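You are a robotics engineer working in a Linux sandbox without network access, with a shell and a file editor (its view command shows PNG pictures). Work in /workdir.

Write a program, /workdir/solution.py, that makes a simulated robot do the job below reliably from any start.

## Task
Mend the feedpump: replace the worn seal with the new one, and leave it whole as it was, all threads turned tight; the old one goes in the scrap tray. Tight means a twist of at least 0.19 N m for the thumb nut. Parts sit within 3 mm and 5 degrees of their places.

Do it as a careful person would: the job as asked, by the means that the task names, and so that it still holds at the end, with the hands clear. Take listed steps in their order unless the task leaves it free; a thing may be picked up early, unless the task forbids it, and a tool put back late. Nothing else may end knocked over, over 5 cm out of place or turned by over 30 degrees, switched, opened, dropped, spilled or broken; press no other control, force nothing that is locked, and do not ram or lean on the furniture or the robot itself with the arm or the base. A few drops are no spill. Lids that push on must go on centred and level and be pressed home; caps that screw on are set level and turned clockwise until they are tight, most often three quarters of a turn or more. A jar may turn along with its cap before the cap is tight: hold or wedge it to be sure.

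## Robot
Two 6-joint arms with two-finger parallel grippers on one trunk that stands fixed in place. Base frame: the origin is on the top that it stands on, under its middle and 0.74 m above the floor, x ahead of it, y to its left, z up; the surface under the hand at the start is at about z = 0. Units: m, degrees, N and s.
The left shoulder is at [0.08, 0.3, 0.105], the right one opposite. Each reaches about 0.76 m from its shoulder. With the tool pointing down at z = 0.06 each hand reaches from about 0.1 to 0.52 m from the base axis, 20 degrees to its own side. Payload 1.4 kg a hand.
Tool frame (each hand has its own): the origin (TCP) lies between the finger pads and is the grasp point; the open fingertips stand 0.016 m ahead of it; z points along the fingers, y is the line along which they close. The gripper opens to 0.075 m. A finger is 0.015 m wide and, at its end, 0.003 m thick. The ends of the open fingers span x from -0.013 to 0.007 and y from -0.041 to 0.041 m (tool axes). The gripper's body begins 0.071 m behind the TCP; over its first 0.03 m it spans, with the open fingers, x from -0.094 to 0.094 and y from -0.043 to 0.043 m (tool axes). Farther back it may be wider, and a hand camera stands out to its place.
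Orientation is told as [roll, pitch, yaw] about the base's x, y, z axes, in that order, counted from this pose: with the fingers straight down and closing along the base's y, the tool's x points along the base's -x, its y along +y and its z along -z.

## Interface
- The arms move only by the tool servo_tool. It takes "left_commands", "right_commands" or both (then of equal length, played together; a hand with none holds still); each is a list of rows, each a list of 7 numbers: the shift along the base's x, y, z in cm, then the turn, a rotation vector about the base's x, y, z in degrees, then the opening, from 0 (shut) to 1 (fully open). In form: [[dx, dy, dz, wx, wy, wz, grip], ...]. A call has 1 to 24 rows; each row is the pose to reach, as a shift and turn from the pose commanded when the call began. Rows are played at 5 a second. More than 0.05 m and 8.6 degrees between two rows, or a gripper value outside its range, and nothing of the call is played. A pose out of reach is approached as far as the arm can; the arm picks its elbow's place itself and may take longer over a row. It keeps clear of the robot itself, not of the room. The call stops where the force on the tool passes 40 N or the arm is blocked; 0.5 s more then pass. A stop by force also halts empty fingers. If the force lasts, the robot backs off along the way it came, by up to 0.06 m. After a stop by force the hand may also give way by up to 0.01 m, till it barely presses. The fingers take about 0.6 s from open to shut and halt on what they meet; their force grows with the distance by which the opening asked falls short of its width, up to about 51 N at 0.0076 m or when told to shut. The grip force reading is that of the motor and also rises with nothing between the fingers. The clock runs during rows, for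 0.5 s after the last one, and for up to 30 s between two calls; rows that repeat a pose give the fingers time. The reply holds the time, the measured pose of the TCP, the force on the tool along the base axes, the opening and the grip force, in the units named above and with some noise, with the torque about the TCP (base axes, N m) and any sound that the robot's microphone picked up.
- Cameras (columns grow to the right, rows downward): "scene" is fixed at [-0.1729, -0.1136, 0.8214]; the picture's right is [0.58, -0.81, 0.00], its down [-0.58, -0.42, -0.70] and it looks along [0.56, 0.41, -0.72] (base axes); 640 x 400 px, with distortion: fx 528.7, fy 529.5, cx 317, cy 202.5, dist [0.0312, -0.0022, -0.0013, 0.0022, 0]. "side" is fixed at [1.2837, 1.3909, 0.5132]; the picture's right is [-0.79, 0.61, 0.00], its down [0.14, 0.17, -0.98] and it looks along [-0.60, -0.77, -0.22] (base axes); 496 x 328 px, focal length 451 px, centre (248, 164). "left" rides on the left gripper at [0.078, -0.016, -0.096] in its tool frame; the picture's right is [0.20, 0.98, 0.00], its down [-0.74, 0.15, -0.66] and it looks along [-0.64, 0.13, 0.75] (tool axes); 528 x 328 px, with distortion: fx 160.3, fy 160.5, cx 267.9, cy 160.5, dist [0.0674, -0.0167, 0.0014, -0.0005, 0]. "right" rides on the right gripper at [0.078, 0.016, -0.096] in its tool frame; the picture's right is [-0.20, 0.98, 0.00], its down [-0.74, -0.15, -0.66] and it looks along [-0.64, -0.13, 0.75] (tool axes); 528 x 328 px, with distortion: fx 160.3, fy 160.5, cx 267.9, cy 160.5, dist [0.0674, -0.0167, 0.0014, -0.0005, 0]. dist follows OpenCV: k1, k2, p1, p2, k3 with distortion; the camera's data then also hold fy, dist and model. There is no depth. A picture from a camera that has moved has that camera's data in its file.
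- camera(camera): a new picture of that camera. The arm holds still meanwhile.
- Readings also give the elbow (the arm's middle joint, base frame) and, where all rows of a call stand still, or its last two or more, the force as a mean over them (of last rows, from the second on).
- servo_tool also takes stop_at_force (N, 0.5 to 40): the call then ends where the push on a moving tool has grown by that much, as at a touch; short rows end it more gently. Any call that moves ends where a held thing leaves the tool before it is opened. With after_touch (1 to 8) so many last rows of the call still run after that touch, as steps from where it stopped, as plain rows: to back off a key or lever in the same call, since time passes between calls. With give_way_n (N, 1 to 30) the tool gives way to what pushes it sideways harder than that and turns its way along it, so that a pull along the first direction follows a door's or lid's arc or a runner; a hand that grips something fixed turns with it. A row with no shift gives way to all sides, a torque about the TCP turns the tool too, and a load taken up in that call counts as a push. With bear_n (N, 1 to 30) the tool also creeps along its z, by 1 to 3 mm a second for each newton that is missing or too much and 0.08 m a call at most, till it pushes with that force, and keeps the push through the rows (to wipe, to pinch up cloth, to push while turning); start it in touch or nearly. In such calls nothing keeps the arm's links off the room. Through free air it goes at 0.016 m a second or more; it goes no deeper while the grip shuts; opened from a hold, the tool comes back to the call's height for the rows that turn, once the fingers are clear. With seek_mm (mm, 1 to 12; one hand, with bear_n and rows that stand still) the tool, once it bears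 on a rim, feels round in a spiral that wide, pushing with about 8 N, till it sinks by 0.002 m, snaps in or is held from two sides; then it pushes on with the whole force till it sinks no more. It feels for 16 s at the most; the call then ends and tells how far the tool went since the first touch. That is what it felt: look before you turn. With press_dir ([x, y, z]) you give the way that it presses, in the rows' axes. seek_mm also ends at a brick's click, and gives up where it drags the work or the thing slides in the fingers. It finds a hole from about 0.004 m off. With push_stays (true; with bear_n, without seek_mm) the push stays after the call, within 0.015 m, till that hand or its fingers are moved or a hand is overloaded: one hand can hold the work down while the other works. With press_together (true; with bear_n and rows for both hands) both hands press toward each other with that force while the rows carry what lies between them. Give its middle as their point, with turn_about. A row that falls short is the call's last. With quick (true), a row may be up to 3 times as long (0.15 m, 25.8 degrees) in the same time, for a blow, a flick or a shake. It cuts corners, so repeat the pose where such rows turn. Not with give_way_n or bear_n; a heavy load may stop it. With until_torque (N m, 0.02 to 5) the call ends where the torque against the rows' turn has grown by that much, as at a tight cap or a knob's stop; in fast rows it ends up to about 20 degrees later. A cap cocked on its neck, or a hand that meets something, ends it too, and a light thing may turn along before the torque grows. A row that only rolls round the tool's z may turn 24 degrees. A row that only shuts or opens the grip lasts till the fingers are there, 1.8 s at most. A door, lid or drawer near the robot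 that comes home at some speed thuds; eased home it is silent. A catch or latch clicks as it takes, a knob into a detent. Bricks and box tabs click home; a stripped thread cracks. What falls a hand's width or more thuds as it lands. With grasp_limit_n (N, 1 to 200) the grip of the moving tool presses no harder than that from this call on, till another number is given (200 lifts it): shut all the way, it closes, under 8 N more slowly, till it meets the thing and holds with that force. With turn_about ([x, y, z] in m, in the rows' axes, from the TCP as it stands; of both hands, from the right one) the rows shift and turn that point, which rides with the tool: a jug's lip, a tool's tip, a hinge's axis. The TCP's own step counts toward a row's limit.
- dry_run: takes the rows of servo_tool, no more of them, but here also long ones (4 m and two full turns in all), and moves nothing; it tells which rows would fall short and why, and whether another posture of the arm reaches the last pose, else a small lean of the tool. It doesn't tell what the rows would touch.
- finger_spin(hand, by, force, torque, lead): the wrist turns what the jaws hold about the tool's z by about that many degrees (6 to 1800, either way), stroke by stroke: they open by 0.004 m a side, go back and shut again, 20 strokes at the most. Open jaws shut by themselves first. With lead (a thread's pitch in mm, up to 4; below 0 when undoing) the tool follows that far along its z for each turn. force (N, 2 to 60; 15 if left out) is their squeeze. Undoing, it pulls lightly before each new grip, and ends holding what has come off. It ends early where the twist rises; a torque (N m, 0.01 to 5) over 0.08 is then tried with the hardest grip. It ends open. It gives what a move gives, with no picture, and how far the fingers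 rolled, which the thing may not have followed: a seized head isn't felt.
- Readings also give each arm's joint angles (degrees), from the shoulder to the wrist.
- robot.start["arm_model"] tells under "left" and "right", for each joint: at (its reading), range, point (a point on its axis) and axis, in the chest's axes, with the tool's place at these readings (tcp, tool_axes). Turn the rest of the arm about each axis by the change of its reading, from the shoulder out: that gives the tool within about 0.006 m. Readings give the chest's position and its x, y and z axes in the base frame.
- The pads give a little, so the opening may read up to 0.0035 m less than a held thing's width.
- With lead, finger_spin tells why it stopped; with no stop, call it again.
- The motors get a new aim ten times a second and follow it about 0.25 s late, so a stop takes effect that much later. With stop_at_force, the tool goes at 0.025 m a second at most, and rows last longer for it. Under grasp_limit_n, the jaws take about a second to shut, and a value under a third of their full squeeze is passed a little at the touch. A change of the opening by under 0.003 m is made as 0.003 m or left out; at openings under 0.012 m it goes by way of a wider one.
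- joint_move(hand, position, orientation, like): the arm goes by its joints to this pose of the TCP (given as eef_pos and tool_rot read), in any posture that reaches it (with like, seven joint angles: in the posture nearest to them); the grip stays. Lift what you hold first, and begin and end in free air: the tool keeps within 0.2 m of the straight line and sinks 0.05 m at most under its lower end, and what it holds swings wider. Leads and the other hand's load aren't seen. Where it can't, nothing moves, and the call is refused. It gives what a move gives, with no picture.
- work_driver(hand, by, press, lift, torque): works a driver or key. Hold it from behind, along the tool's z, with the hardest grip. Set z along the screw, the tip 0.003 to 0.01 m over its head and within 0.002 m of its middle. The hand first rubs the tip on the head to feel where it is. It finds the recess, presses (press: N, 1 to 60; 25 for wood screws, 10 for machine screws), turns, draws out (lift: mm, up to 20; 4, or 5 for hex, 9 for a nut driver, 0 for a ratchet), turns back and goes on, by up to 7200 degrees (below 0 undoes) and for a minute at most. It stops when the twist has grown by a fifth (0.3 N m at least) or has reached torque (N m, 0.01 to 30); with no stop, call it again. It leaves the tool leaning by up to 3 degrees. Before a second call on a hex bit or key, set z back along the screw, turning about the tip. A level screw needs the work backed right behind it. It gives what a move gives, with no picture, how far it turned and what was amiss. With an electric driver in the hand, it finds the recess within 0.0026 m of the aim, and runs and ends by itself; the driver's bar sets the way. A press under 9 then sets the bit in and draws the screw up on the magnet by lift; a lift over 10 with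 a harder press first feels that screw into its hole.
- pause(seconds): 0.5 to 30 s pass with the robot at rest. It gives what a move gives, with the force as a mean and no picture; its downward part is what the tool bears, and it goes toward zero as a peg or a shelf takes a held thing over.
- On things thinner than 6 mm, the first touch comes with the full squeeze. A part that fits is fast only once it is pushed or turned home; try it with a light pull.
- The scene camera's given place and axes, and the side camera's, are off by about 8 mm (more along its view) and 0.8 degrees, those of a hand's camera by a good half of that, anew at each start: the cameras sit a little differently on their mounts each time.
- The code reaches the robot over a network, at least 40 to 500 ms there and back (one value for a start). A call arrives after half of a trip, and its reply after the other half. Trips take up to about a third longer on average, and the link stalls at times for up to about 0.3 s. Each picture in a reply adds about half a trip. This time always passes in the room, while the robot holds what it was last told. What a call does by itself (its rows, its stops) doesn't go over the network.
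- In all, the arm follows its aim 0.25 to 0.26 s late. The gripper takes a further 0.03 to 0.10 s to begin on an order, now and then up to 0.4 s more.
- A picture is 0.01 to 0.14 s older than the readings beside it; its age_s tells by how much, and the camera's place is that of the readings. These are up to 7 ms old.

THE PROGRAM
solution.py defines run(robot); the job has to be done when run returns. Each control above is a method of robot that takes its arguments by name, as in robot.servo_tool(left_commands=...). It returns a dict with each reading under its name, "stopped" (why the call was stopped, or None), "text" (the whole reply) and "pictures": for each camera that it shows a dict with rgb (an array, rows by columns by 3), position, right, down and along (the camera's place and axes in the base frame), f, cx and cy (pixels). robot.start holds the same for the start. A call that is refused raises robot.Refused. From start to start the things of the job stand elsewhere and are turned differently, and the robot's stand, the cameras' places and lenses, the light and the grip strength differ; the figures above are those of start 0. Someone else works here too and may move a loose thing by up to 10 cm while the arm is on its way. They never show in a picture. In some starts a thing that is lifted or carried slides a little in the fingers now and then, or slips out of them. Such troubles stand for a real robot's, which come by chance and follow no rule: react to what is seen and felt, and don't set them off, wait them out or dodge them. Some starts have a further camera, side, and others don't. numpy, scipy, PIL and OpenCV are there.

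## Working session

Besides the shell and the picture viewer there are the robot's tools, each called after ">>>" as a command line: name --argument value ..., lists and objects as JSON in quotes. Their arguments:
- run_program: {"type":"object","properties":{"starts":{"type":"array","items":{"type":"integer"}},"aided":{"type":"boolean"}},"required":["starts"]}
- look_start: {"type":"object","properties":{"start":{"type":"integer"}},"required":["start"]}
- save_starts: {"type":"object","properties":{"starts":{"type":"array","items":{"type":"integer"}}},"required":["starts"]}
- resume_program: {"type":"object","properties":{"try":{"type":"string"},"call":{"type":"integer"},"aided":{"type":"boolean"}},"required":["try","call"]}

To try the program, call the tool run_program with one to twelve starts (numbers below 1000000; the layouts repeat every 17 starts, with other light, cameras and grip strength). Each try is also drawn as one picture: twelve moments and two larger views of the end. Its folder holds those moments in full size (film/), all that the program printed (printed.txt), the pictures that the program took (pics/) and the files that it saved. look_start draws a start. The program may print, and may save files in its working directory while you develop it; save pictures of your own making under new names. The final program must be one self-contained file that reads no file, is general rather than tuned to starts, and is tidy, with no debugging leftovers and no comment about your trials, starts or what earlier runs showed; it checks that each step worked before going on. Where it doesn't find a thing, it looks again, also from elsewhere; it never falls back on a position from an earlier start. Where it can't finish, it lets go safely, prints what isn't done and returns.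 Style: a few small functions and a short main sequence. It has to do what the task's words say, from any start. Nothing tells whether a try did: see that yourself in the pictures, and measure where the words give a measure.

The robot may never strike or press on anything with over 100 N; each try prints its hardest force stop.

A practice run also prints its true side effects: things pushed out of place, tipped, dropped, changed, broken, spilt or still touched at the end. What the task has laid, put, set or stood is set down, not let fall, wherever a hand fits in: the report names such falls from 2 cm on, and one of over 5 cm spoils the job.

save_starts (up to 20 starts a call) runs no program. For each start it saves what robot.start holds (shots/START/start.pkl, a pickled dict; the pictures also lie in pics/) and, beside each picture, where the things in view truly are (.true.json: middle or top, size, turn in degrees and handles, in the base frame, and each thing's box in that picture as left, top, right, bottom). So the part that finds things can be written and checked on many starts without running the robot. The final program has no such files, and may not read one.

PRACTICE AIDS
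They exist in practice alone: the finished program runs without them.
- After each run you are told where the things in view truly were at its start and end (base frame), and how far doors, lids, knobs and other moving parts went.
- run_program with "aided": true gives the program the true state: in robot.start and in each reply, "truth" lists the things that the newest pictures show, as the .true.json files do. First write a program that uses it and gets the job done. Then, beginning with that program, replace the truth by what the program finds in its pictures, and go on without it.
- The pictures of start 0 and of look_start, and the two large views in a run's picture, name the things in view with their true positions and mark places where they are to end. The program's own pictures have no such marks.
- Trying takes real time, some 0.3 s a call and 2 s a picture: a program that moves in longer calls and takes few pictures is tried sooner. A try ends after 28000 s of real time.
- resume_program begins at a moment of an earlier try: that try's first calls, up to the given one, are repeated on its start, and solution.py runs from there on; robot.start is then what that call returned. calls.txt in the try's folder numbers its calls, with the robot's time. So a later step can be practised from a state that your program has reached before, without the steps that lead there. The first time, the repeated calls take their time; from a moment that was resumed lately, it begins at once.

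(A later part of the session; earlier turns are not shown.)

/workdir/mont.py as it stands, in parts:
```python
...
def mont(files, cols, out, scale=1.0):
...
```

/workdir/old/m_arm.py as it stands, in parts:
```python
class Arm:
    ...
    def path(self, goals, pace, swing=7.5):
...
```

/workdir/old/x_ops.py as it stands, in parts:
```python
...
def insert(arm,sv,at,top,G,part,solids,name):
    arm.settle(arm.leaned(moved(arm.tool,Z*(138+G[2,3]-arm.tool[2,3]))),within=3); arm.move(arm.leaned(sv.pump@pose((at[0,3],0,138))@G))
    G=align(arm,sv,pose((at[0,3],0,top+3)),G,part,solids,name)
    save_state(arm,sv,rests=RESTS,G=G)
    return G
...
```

>>> run_program --starts '[262,263,264,265,266,267,268,269,271,272,273,321]'

```text
start 262: the program ran to its end; ended at 1593 s after 571 calls; force stops 0; side effects: none; picture: runs/039_start262/film.png
truly, at the start (base frame, m): wash block middle [0.322, 0.202, 0.054], turned -135.0 degrees; new seal middle [0.237, 0.152, 0.005], turned -180.0 degrees; pump head middle [0.322, 0.202, 0.082], turned -135.0 degrees; clamp bar middle [0.322, 0.202, 0.107], turned -135.0 degrees; thumb nut middle [0.342, 0.221, 0.117], turned -135.0 degrees; thumb nut middle [0.302, 0.182, 0.117], turned -135.0 degrees; pmp scrap top [0.18, 0.06, 0.004], turned -135.0 degrees; scrap tray middle [0.18, 0.06, 0.013], turned -135.0 degrees; leaflet middle [0.634, 0.029, 0.133], turned -140.0 degrees
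truly, at the end (base frame, m): wash block middle [0.322, 0.201, 0.054], turned -135.0 degrees; new seal middle [0.322, 0.201, 0.075], turned -93.0 degrees; pump head middle [0.322, 0.202, 0.082], turned -135.0 degrees; clamp bar middle [0.322, 0.202, 0.106], turned -135.0 degrees; thumb nut middle [0.342, 0.221, 0.117], turned 125.0 degrees; thumb nut middle [0.302, 0.182, 0.117], turned 81.0 degrees; worn seal middle [0.184, 0.061, 0.009], turned -135.0 degrees; pmp scrap top [0.18, 0.06, 0.004], turned -135.0 degrees; scrap tray middle [0.18, 0.06, 0.013], turned -135.0 degrees; leaflet middle [0.634, 0.029, 0.133], turned -140.0 degrees
take off the clamp bar: stopped in row 7 (left hand): the held thing left the tool; the commanded pose is now the measured one
The pump has its new seal and is whole again.

start 263: the program ran to its end; ended at 1312 s after 482 calls; force stops 0; side effects: none; picture: runs/039_start263/film.png
truly, at the start (base frame, m): wash block middle [0.357, 0.308, 0.054], turned -135.0 degrees; new seal middle [0.314, 0.423, 0.005], turned -97.0 degrees; pump head middle [0.357, 0.308, 0.082], turned -135.0 degrees; clamp bar middle [0.357, 0.308, 0.107], turned -135.0 degrees; thumb nut middle [0.377, 0.327, 0.117], turned -135.0 degrees; thumb nut middle [0.337, 0.288, 0.117], turned -135.0 degrees; pmp scrap top [0.216, 0.166, 0.004], turned -135.0 degrees; scrap tray middle [0.216, 0.166, 0.013], turned -135.0 degrees; leaflet middle [0.504, 0.001, 0.133], turned -127.0 degrees
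truly, at the end (base frame, m): wash block middle [0.357, 0.308, 0.054], turned -135.0 degrees; pump head middle [0.357, 0.308, 0.082], turned -136.0 degrees; clamp bar middle [0.357, 0.307, 0.106], turned -136.0 degrees; thumb nut middle [0.377, 0.327, 0.117], turned 141.0 degrees; thumb nut middle [0.337, 0.288, 0.117], turned 40.0 degrees; worn seal middle [0.217, 0.167, 0.009], turned -136.0 degrees; pmp scrap top [0.216, 0.166, 0.004], turned -135.0 degrees; scrap tray middle [0.216, 0.166, 0.013], turned -135.0 degrees; leaflet middle [0.504, 0.001, 0.133], turned -127.0 degrees
The pump has its new seal and is whole again.

start 264: the program ran to its end; ended at 1203 s after 454 calls; force stops 0; side effects: none; picture: runs/039_start264/film.png
truly, at the start (base frame, m): wash block middle [0.322, 0.202, 0.054], turned -135.0 degrees; new seal middle [0.485, 0.246, 0.005], turned -46.0 degrees; pump head middle [0.322, 0.202, 0.082], turned -135.0 degrees; clamp bar middle [0.322, 0.202, 0.107], turned -135.0 degrees; thumb nut middle [0.342, 0.221, 0.117], turned -135.0 degrees; thumb nut middle [0.302, 0.182, 0.117], turned -135.0 degrees; pmp scrap top [0.18, 0.06, 0.004], turned -135.0 degrees; scrap tray middle [0.18, 0.06, 0.013], turned -135.0 degrees; leaflet middle [0.552, -0.043, 0.133], turned -145.0 degrees
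truly, at the end (base frame, m): wash block middle [0.321, 0.202, 0.054], turned -135.0 degrees; new seal middle [0.321, 0.201, 0.075], turned -19.0 degrees; pump head middle [0.321, 0.202, 0.082], turned -135.0 degrees; clamp bar middle [0.321, 0.201, 0.106], turned -135.0 degrees; thumb nut middle [0.342, 0.221, 0.117], turned 89.0 degrees; thumb nut middle [0.302, 0.182, 0.117], turned 84.0 degrees; worn seal middle [0.184, 0.053, 0.009], turned 138.0 degrees; pmp scrap top [0.18, 0.06, 0.004], turned -135.0 degrees; scrap tray middle [0.18, 0.06, 0.013], turned -135.0 degrees; leaflet middle [0.552, -0.043, 0.133], turned -145.0 degrees
The pump has its new seal and is whole again.

start 265: the program ran to its end; ended at 1150 s after 443 calls; force stops 0; side effects: none; picture: runs/039_start265/film.png
truly, at the start (base frame, m): wash block middle [0.322, 0.343, 0.054], turned -135.0 degrees; new seal middle [0.251, 0.38, 0.005], turned -42.0 degrees; pump head middle [0.322, 0.343, 0.082], turned -135.0 degrees; clamp bar middle [0.322, 0.343, 0.106], turned -135.0 degrees; thumb nut middle [0.342, 0.363, 0.117], turned -135.0 degrees; thumb nut middle [0.302, 0.323, 0.117], turned -135.0 degrees; pmp scrap top [0.18, 0.202, 0.004], turned -135.0 degrees; leaflet middle [0.439, 0.111, 0.133], turned -116.0 degrees; scrap tray middle [0.18, 0.202, 0.013], turned -135.0 degrees
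truly, at the end (base frame, m): wash block middle [0.322, 0.343, 0.054], turned -135.0 degrees; new seal middle [0.322, 0.343, 0.075], turned 49.0 degrees; pump head middle [0.322, 0.343, 0.082], turned -135.0 degrees; clamp bar middle [0.322, 0.343, 0.106], turned -135.0 degrees; thumb nut middle [0.342, 0.363, 0.117], turned 70.0 degrees; thumb nut middle [0.302, 0.323, 0.117], turned 60.0 degrees; worn seal middle [0.18, 0.196, 0.009], turned -135.0 degrees; pmp scrap top [0.18, 0.201, 0.004], turned -135.0 degrees; scrap tray middle [0.18, 0.201, 0.013], turned -135.0 degrees; leaflet middle [0.439, 0.111, 0.133], turned -116.0 degrees
The pump has its new seal and is whole again.

start 266: the program ran to its end; ended at 1255 s after 490 calls; force stops 0; side effects: none; picture: runs/039_start266/film.png
truly, at the start (base frame, m): wash block middle [0.357, 0.237, 0.054], turned -135.0 degrees; new seal middle [0.506, 0.493, 0.005], turned -143.0 degrees; pump head middle [0.357, 0.237, 0.082], turned -135.0 degrees; clamp bar middle [0.357, 0.237, 0.107], turned -135.0 degrees; thumb nut middle [0.377, 0.257, 0.117], turned -135.0 degrees; thumb nut middle [0.337, 0.217, 0.117], turned -135.0 degrees; pmp scrap top [0.216, 0.095, 0.004], turned -135.0 degrees; scrap tray middle [0.216, 0.095, 0.013], turned -135.0 degrees; leaflet middle [0.504, -0.015, 0.133], turned -115.0 degrees
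truly, at the end (base frame, m): wash block middle [0.357, 0.237, 0.054], turned -135.0 degrees; new seal middle [0.357, 0.237, 0.075], turned 132.0 degrees; pump head middle [0.357, 0.237, 0.082], turned -135.0 degrees; clamp bar middle [0.357, 0.237, 0.106], turned -136.0 degrees; thumb nut middle [0.377, 0.257, 0.117], turned 145.0 degrees; thumb nut middle [0.337, 0.217, 0.117], turned 91.0 degrees; worn seal middle [0.219, 0.098, 0.009], turned -138.0 degrees; pmp scrap top [0.216, 0.095, 0.004], turned -135.0 degrees; scrap tray middle [0.216, 0.095, 0.013], turned -135.0 degrees; leaflet middle [0.504, -0.015, 0.133], turned -115.0 degrees
The pump has its new seal and is whole again.

start 267: the program ran to its end; ended at 1214 s after 455 calls; force stops 0; side effects: none; picture: runs/039_start267/film.png
truly, at the start (base frame, m): wash block middle [0.357, 0.237, 0.054], turned -135.0 degrees; new seal middle [0.338, 0.457, 0.005], turned 29.0 degrees; pump head middle [0.357, 0.237, 0.082], turned -135.0 degrees; clamp bar middle [0.357, 0.237, 0.107], turned -135.0 degrees; thumb nut middle [0.377, 0.257, 0.117], turned -135.0 degrees; thumb nut middle [0.337, 0.217, 0.117], turned -135.0 degrees; pmp scrap top [0.216, 0.095, 0.004], turned -135.0 degrees; scrap tray middle [0.216, 0.095, 0.013], turned -135.0 degrees; leaflet middle [0.69, 0.022, 0.133], turned -134.0 degrees
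truly, at the end (base frame, m): wash block middle [0.357, 0.237, 0.054], turned -135.0 degrees; pump head middle [0.357, 0.237, 0.082], turned -135.0 degrees; clamp bar middle [0.357, 0.236, 0.106], turned -135.0 degrees; thumb nut middle [0.377, 0.257, 0.117], turned 72.0 degrees; thumb nut middle [0.337, 0.217, 0.117], turned 4.0 degrees; worn seal middle [0.219, 0.092, 0.009], turned -135.0 degrees; pmp scrap top [0.216, 0.095, 0.004], turned -135.0 degrees; scrap tray middle [0.216, 0.095, 0.013], turned -135.0 degrees; leaflet middle [0.69, 0.022, 0.133], turned -134.0 degrees
The pump has its new seal and is whole again.

start 268: the program ran to its end; ended at 1531 s after 577 calls; force stops 0; side effects: none; picture: runs/039_start268/film.png
truly, at the start (base frame, m): wash block middle [0.322, 0.202, 0.054], turned -135.0 degrees; new seal middle [0.395, 0.182, 0.005], turned -101.0 degrees; pump head middle [0.322, 0.202, 0.082], turned -135.0 degrees; clamp bar middle [0.322, 0.202, 0.107], turned -135.0 degrees; thumb nut middle [0.342, 0.221, 0.117], turned -135.0 degrees; thumb nut middle [0.302, 0.182, 0.117], turned -135.0 degrees; pmp scrap top [0.18, 0.06, 0.004], turned -135.0 degrees; scrap tray middle [0.18, 0.06, 0.013], turned -135.0 degrees; leaflet middle [0.587, -0.019, 0.133], turned -122.0 degrees
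truly, at the end (base frame, m): wash block middle [0.321, 0.202, 0.054], turned -135.0 degrees; new seal middle [0.322, 0.202, 0.075], turned -157.0 degrees; pump head middle [0.322, 0.201, 0.082], turned -136.0 degrees; clamp bar middle [0.321, 0.201, 0.106], turned -135.0 degrees; thumb nut middle [0.342, 0.221, 0.117], turned 95.0 degrees; thumb nut middle [0.302, 0.182, 0.117], turned -24.0 degrees; worn seal middle [0.182, 0.053, 0.009], turned -135.0 degrees; pmp scrap top [0.18, 0.06, 0.004], turned -135.0 degrees; scrap tray middle [0.18, 0.06, 0.013], turned -135.0 degrees; leaflet middle [0.587, -0.019, 0.133], turned -122.0 degrees
take off the seal collar: stopped in row 11 (left hand): the held thing left the tool; the commanded pose is now the measured one
fit the pump head: the pump head did not come to rest at its seat
The pump has its new seal and is whole again.

start 269: the program ran to its end; ended at 1433 s after 518 calls; force stops 0; side effects: none; picture: runs/039_start269/film.png
truly, at the start (base frame, m): wash block middle [0.286, 0.166, 0.054], turned -135.0 degrees; new seal middle [0.475, 0.177, 0.005], turned 85.0 degrees; pump head middle [0.286, 0.166, 0.082], turned -135.0 degrees; clamp bar middle [0.286, 0.166, 0.107], turned -135.0 degrees; thumb nut middle [0.306, 0.186, 0.117], turned -135.0 degrees; thumb nut middle [0.267, 0.146, 0.117], turned -135.0 degrees; pmp scrap top [0.145, 0.025, 0.004], turned -135.0 degrees; scrap tray middle [0.145, 0.025, 0.013], turned -135.0 degrees; leaflet middle [0.628, -0.026, 0.133], turned -134.0 degrees
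truly, at the end (base frame, m): wash block middle [0.287, 0.166, 0.054], turned -135.0 degrees; new seal middle [0.287, 0.166, 0.075], turned 1.0 degrees; pump head middle [0.287, 0.167, 0.082], turned -135.0 degrees; clamp bar middle [0.287, 0.166, 0.106], turned -135.0 degrees; thumb nut middle [0.306, 0.186, 0.117], turned 86.0 degrees; thumb nut middle [0.267, 0.146, 0.117], turned -12.0 degrees; worn seal middle [0.144, 0.018, 0.009], turned -121.0 degrees; pmp scrap top [0.145, 0.025, 0.004], turned -135.0 degrees; scrap tray middle [0.145, 0.025, 0.013], turned -135.0 degrees; leaflet middle [0.628, -0.026, 0.133], turned -134.0 degrees
take off the clamp bar: stopped in row 1 (left hand): the held thing left the tool; the commanded pose is now the measured one
The pump has its new seal and is whole again.

start 271: the program ran to its end; ended at 1467 s after 516 calls; force stops 0; side effects: none; picture: runs/039_start271/film.png
truly, at the start (base frame, m): wash block middle [0.357, 0.237, 0.054], turned -135.0 degrees; new seal middle [0.434, 0.341, 0.005], turned -32.0 degrees; pump head middle [0.357, 0.237, 0.082], turned -135.0 degrees; clamp bar middle [0.357, 0.237, 0.107], turned -135.0 degrees; thumb nut middle [0.377, 0.257, 0.117], turned -135.0 degrees; thumb nut middle [0.337, 0.217, 0.117], turned -135.0 degrees; pmp scrap top [0.216, 0.095, 0.004], turned -135.0 degrees; leaflet middle [0.554, 0.082, 0.133], turned -144.0 degrees; scrap tray middle [0.216, 0.095, 0.013], turned -135.0 degrees
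truly, at the end (base frame, m): wash block middle [0.357, 0.237, 0.054], turned -135.0 degrees; pump head middle [0.357, 0.237, 0.082], turned -135.0 degrees; clamp bar middle [0.357, 0.237, 0.106], turned -136.0 degrees; thumb nut middle [0.377, 0.257, 0.117], turned 123.0 degrees; thumb nut middle [0.337, 0.217, 0.117], turned 39.0 degrees; worn seal middle [0.218, 0.095, 0.009], turned -136.0 degrees; pmp scrap top [0.216, 0.095, 0.004], turned -135.0 degrees; scrap tray middle [0.216, 0.095, 0.013], turned -135.0 degrees; leaflet middle [0.554, 0.082, 0.133], turned -144.0 degrees
The pump has its new seal and is whole again.

start 272: the program ran to its end; ended at 1292 s after 497 calls; force stops 0; side effects: none; picture: runs/039_start272/film.png
truly, at the start (base frame, m): wash block middle [0.392, 0.272, 0.054], turned -135.0 degrees; new seal middle [0.455, 0.177, 0.005], turned 20.0 degrees; pump head middle [0.392, 0.272, 0.082], turned -135.0 degrees; clamp bar middle [0.392, 0.272, 0.107], turned -135.0 degrees; thumb nut middle [0.412, 0.292, 0.117], turned -135.0 degrees; thumb nut middle [0.373, 0.252, 0.117], turned -135.0 degrees; pmp scrap top [0.251, 0.131, 0.004], turned -135.0 degrees; scrap tray middle [0.251, 0.131, 0.013], turned -135.0 degrees; leaflet middle [0.572, -0.001, 0.133], turned -152.0 degrees
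truly, at the end (base frame, m): wash block middle [0.392, 0.272, 0.054], turned -135.0 degrees; new seal middle [0.392, 0.272, 0.075], turned 120.0 degrees; pump head middle [0.392, 0.272, 0.082], turned -135.0 degrees; clamp bar middle [0.392, 0.272, 0.106], turned -135.0 degrees; thumb nut middle [0.412, 0.292, 0.117], turned 59.0 degrees; thumb nut middle [0.373, 0.252, 0.117], turned -110.0 degrees; worn seal middle [0.254, 0.131, 0.009], turned -167.0 degrees; pmp scrap top [0.251, 0.131, 0.004], turned -135.0 degrees; scrap tray middle [0.251, 0.131, 0.013], turned -135.0 degrees; leaflet middle [0.572, -0.001, 0.133], turned -152.0 degrees
The pump has its new seal and is whole again.

start 273: the program ran to its end; ended at 1329 s after 505 calls; force stops 0; side effects: none; picture: runs/039_start273/film.png
truly, at the start (base frame, m): wash block middle [0.322, 0.202, 0.054], turned -135.0 degrees; new seal middle [0.398, 0.379, 0.005], turned -47.0 degrees; pump head middle [0.322, 0.202, 0.082], turned -135.0 degrees; clamp bar middle [0.322, 0.202, 0.107], turned -135.0 degrees; thumb nut middle [0.342, 0.221, 0.117], turned -135.0 degrees; thumb nut middle [0.302, 0.182, 0.117], turned -135.0 degrees; pmp scrap top [0.18, 0.06, 0.004], turned -135.0 degrees; scrap tray middle [0.18, 0.06, 0.013], turned -135.0 degrees; leaflet middle [0.526, -0.042, 0.133], turned -144.0 degrees
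truly, at the end (base frame, m): wash block middle [0.322, 0.202, 0.054], turned -135.0 degrees; pump head middle [0.322, 0.202, 0.082], turned -135.0 degrees; clamp bar middle [0.321, 0.201, 0.106], turned -135.0 degrees; thumb nut middle [0.342, 0.221, 0.117], turned 98.0 degrees; thumb nut middle [0.302, 0.182, 0.117], turned 119.0 degrees; worn seal middle [0.183, 0.055, 0.009], turned 135.0 degrees; pmp scrap top [0.18, 0.06, 0.004], turned -135.0 degrees; scrap tray middle [0.18, 0.06, 0.013], turned -135.0 degrees; leaflet middle [0.526, -0.042, 0.133], turned -144.0 degrees
screw on a thumb nut: the thumb nut did not come to rest at its seat
The pump has its new seal and is whole again.

start 321: the program ran to its end; ended at 1242 s after 472 calls; force stops 0; side effects: none; picture: runs/039_start321/film.png
truly, at the start (base frame, m): wash block middle [0.235, -0.08, 0.054], turned -90.0 degrees; new seal middle [0.222, 0.154, 0.005], turned -41.0 degrees; pump head middle [0.235, -0.08, 0.082], turned -90.0 degrees; clamp bar middle [0.235, -0.08, 0.107], turned -90.0 degrees; thumb nut middle [0.235, -0.052, 0.117], turned -90.0 degrees; thumb nut middle [0.235, -0.108, 0.117], turned -90.0 degrees; pmp scrap top [0.235, -0.28, 0.004], turned -90.0 degrees; scrap tray middle [0.235, -0.28, 0.013], turned -90.0 degrees; leaflet middle [0.564, -0.105, 0.133], turned -80.0 degrees
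truly, at the end (base frame, m): wash block middle [0.235, -0.08, 0.054], turned -90.0 degrees; new seal middle [0.235, -0.08, 0.075], turned -116.0 degrees; pump head middle [0.235, -0.08, 0.082], turned -90.0 degrees; clamp bar middle [0.235, -0.08, 0.106], turned -90.0 degrees; thumb nut middle [0.235, -0.052, 0.117], turned 169.0 degrees; thumb nut middle [0.235, -0.108, 0.117], turned 110.0 degrees; worn seal middle [0.236, -0.286, 0.009], turned -90.0 degrees; pmp scrap top [0.235, -0.28, 0.004], turned -90.0 degrees; scrap tray middle [0.235, -0.28, 0.013], turned -90.0 degrees; leaflet middle [0.564, -0.105, 0.133], turned -80.0 degrees
The pump has its new seal and is whole again.
```

View /workdir/runs/039_start273/film.png

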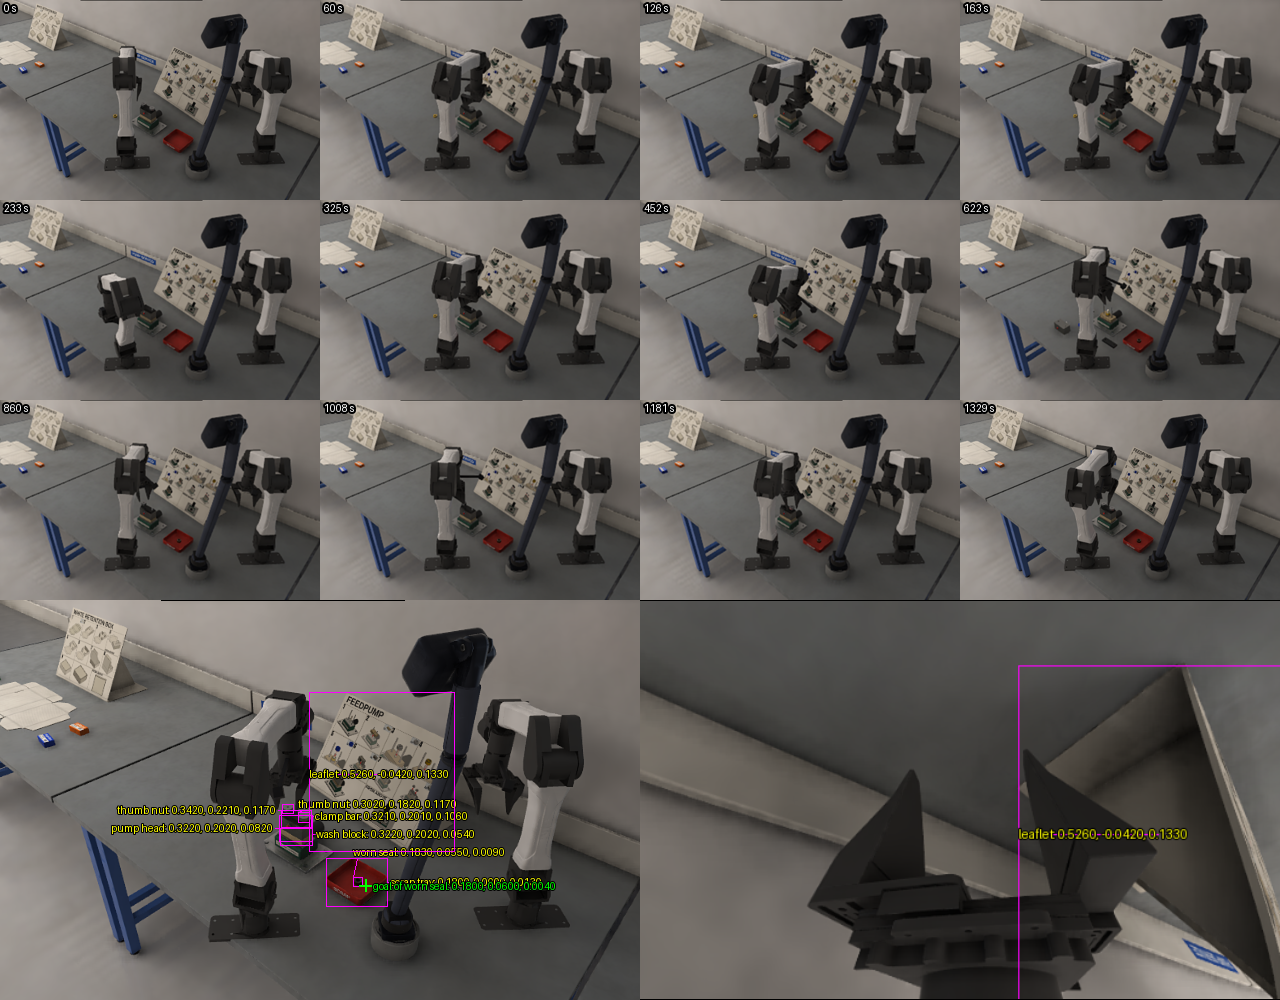

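View /workdir/runs/039_start268/film.png

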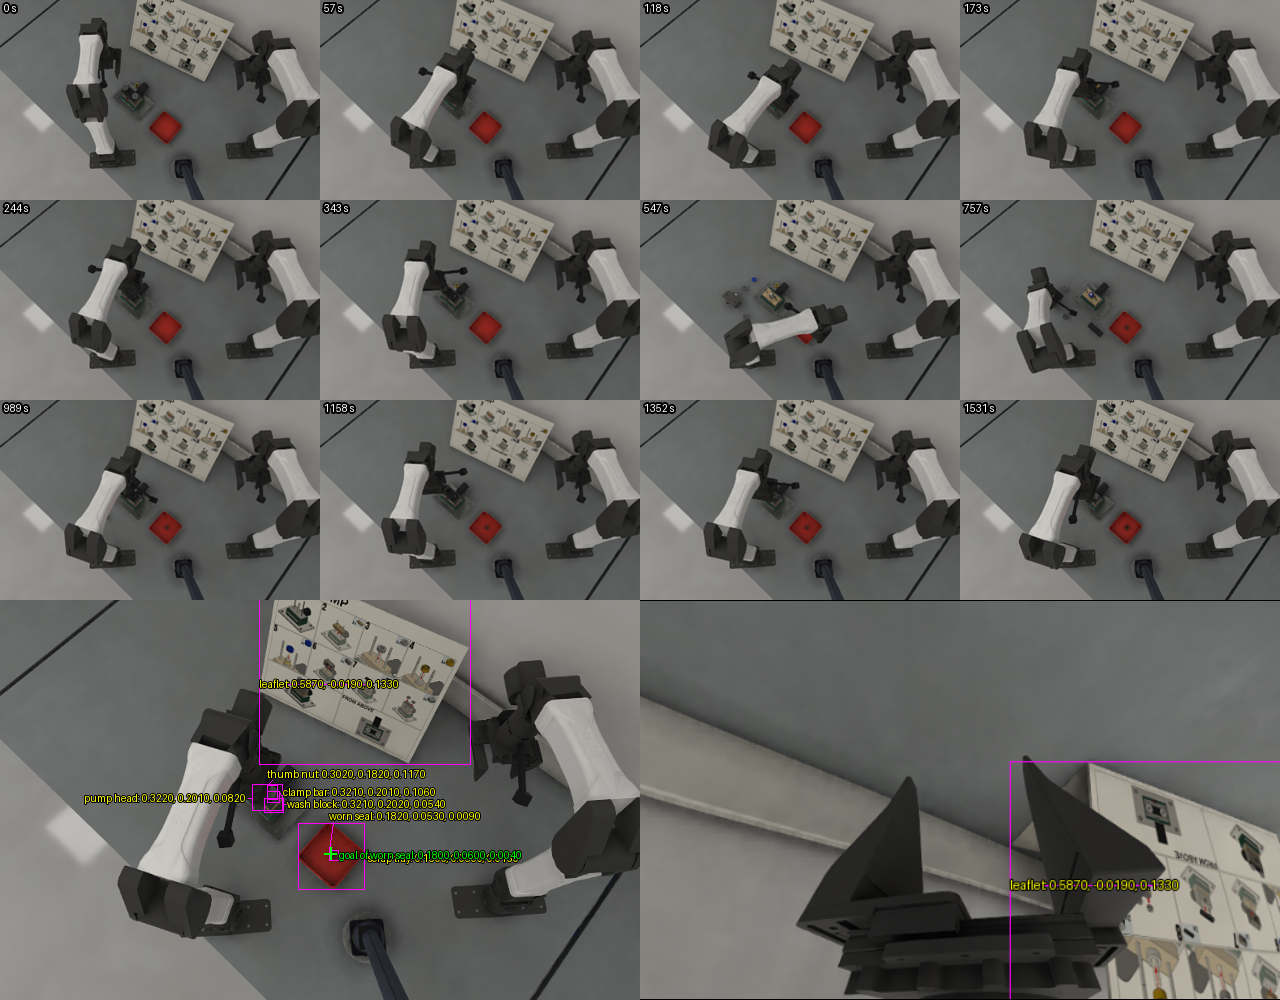

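```bash
cd /workdir; ls runs/039_start273 runs/039_start273/film; tail -30 runs/039_start273/calls.txt | cut -c1-260
```

```text
runs/039_start273:
calls.txt
film
film.png
pics
printed.txt
solution.py

runs/039_start273/film:
00_0s.png
01_60s.png
02_126s.png
03_163s.png
04_233s.png
05_325s.png
06_452s.png
07_622s.png
08_860s.png
09_1008s.png
10_1181s.png
11_1329s.png
476 1263.0 s servo_tool
477 1266.3 s servo_tool
478 1271.3 s servo_tool
479 1274.2 s servo_tool
480 1274.3 s camera
481 1279.0 s servo_tool
482 1280.0 s servo_tool
483 1283.1 s servo_tool
484 1284.5 s servo_tool
485 1287.8 s servo_tool
486 1288.0 s camera
487 1291.5 s servo_tool
488 1294.4 s servo_tool
489 1294.6 s camera
490 1299.0 s servo_tool
491 1300.6 s servo_tool
492 1302.2 s servo_tool
493 1303.6 s servo_tool
494 1306.9 s servo_tool
495 1307.0 s camera
496 1309.7 s servo_tool
497 1312.6 s servo_tool
498 1312.7 s camera
499 1317.7 s servo_tool
500 1318.8 s servo_tool
501 1320.2 s servo_tool
502 1321.7 s servo_tool
503 1324.9 s servo_tool
504 1325.1 s camera
505 1328.6 s servo_tool
```

```bash
cd /workdir; ls runs/039_start263/pics | head -8; for s in 263 267 271 273; do ls runs/039_start$s/pics/*.png | wc -l; done; ls runs/039_start263/pics/*.png | xargs -n1 basename | tr '\n' ' '; cat mont.py | head -30
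```

```text
000_left.json
000_left.png
000_right.json
000_right.png
000_scene.json
000_scene.png
000_side.json
000_side.png
69
62
83
71
000_left.png 000_right.png 000_scene.png 000_side.png 001_scene.png 002_right.png 003_left.png 004_side.png 007_left.png 009_left.png 012_left.png 015_left.png 018_left.png 021_left.png 025_left.png 030_left.png 077_left.png 095_left.png 137_left.png 154_left.png 172_left.png 183_left.png 193_left.png 210_left.png 219_left.png 230_left.png 232_left.png 241_left.png 250_left.png 252_left.png 262_left.png 265_left.png 276_left.png 279_left.png 288_left.png 291_left.png 294_left.png 296_left.png 307_left.png 309_left.png 319_left.png 321_left.png 332_left.png 334_left.png 343_left.png 346_left.png 348_left.png 350_left.png 361_left.png 370_left.png 381_left.png 388_left.png 396_left.png 406_left.png 430_left.png 438_left.png 444_left.png 446_left.png 456_left.png 458_left.png 466_left.png 474_left.png 482_left.png 509_left.png 515_left.png 518_left.png 524_left.png 527_left.png 533_left.png import sys, cv2, numpy as np
def mont(files, cols, out, scale=1.0):
    ims=[cv2.imread(f) if isinstance(f,str) else f for f in files]
    h=max(i.shape[0] for i in ims); w=max(i.shape[1] for i in ims)
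    rows=(len(ims)+cols-1)//cols
    M=np.zeros((rows*h,cols*w,3),np.uint8)
    for k,i in enumerate(ims):
        M[k//cols*h:k//cols*h+i.shape[0],k%cols*w:k%cols*w+i.shape[1]]=i
    if scale!=1: M=cv2.resize(M,None,fx=scale,fy=scale,interpolation=cv2.INTER_CUBIC if scale>1 else cv2.INTER_AREA)
    cv2.imwrite(out,M)
if __name__=='__main__':
    mont(sys.argv[4:],int(sys.argv[2]),sys.argv[1],float(sys.argv[3]))
def plot(series,w=800,h=170,title=''):
    im=np.full((h,w,3),255,np.uint8); lo=min(np.min(s) for s in series); hi=max(np.max(s) for s in series)+1e-9
    for s,c in zip(series,[(200,0,0),(0,0,220),(0,150,0),(150,0,150)]):
        p=np.c_[np.linspace(40,w-5,len(s)),h-8-(np.array(s)-lo)/(hi-lo)*(h-16)].astype(np.int32)
        cv2.polylines(im,[p],False,c,1,cv2.LINE_AA)
        for q in p: cv2.circle(im,tuple(map(int,q)),1,c,-1)
    cv2.putText(im,'%.1f %s'%(hi,title),(0,14),0,.45,(0,0,0)); cv2.putText(im,'%.1f'%lo,(0,h-4),0,.45,(0,0,0)); im[-1]=0
    return im
```

```bash
cd /workdir; cat > tmp/seal_check.py <<'E'
import sys,glob,cv2,numpy as np
sys.path.insert(0,'/workdir')
from mont import mont
run=sys.argv[1]; ims=[]
for s in sys.argv[2:]:
    fs=sorted(f for f in glob.glob(f'/workdir/runs/{run}_start{s}/pics/*_*.png') if f.endswith(('left.png','right.png')))
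    # yellow and blue pixel counts near the middle
    rows=[]
    for f in fs:
        im=cv2.imread(f); hsv=cv2.cvtColor(im,cv2.COLOR_BGR2HSV)[60:260,170:370]
        y=((hsv[...,0]>15)&(hsv[...,0]<35)&(hsv[...,1]>140)&(hsv[...,2]>60)).sum()
        b=((hsv[...,0]>100)&(hsv[...,0]<125)&(hsv[...,1]>140)&(hsv[...,2]>30)).sum()
        rows.append((f,y,b))
    k=max(i for i,r in enumerate(rows) if r[2]>60)
    for f,y,b in rows[k-5:k+1]:
        im=cv2.imread(f)[70:250,178:358]; im=cv2.resize(im,None,fx=1.2,fy=1.2,interpolation=cv2.INTER_CUBIC)
        im=np.clip(im*(110/max(im.mean(),1)),0,255).astype(np.uint8)
        cv2.putText(im,s+' '+f.split('/')[-1][:3],(2,14),0,.5,(255,255,255)); ims.append(im)
mont(ims,6,'/workdir/tmp/seal_check.png')
E
python3 tmp/seal_check.py 039 263 267 271 273
```

```text
(no output)
```

View /workdir/tmp/seal_check.png

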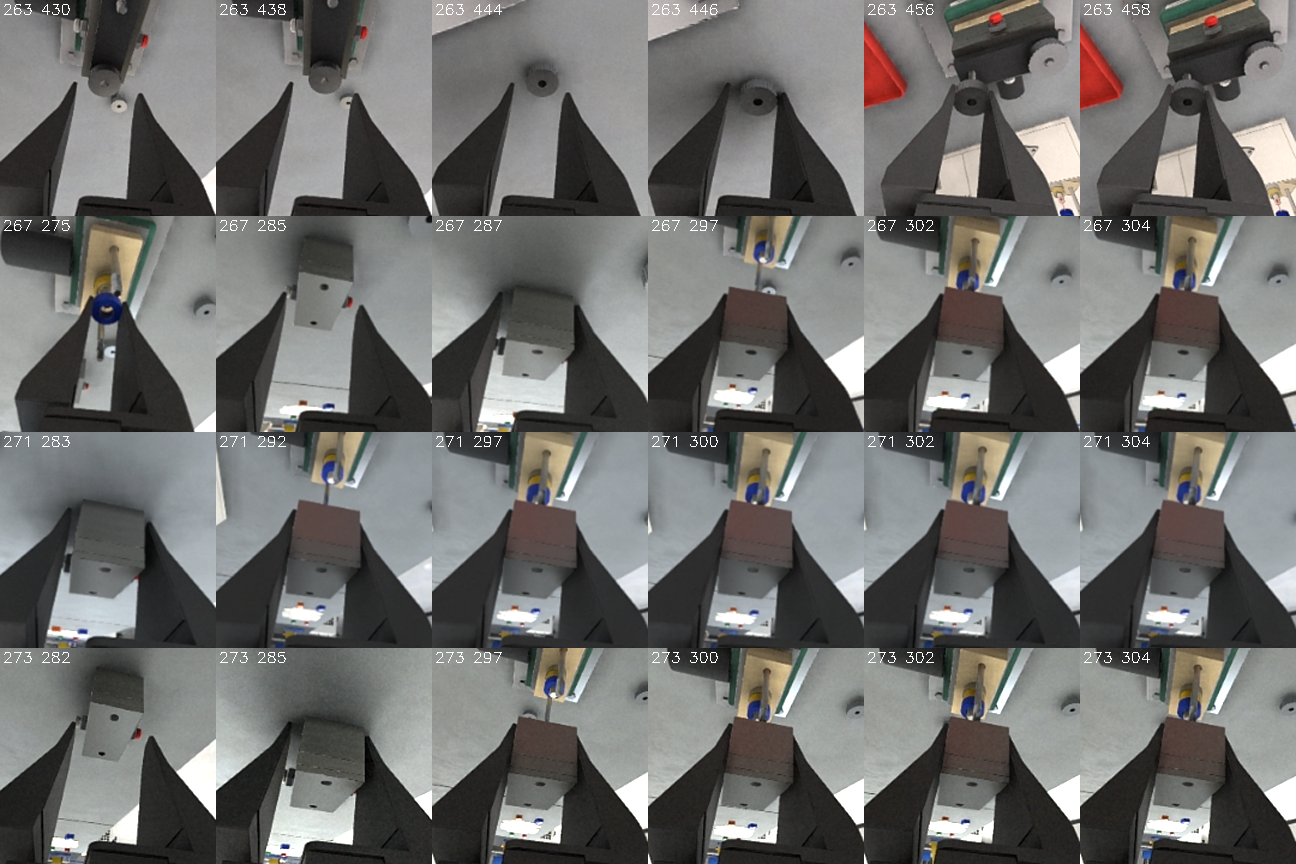

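```bash
cd /workdir; python3 - <<'E'
import cv2,numpy as np
from mont import mont
ims=[]
for n in (279,288,294,296,309,319,321,334,343,346,348,350):
    im=cv2.imread(f'runs/039_start263/pics/{n}_left.png')[40:220,178:358]; im=cv2.resize(im,None,fx=1.2,fy=1.2,interpolation=cv2.INTER_CUBIC)
    cv2.putText(im,str(n),(2,14),0,.5,(255,255,255)); ims.append(im)
mont(ims,6,'tmp/seal_check2.png')
E
```

```text
(no output)
```

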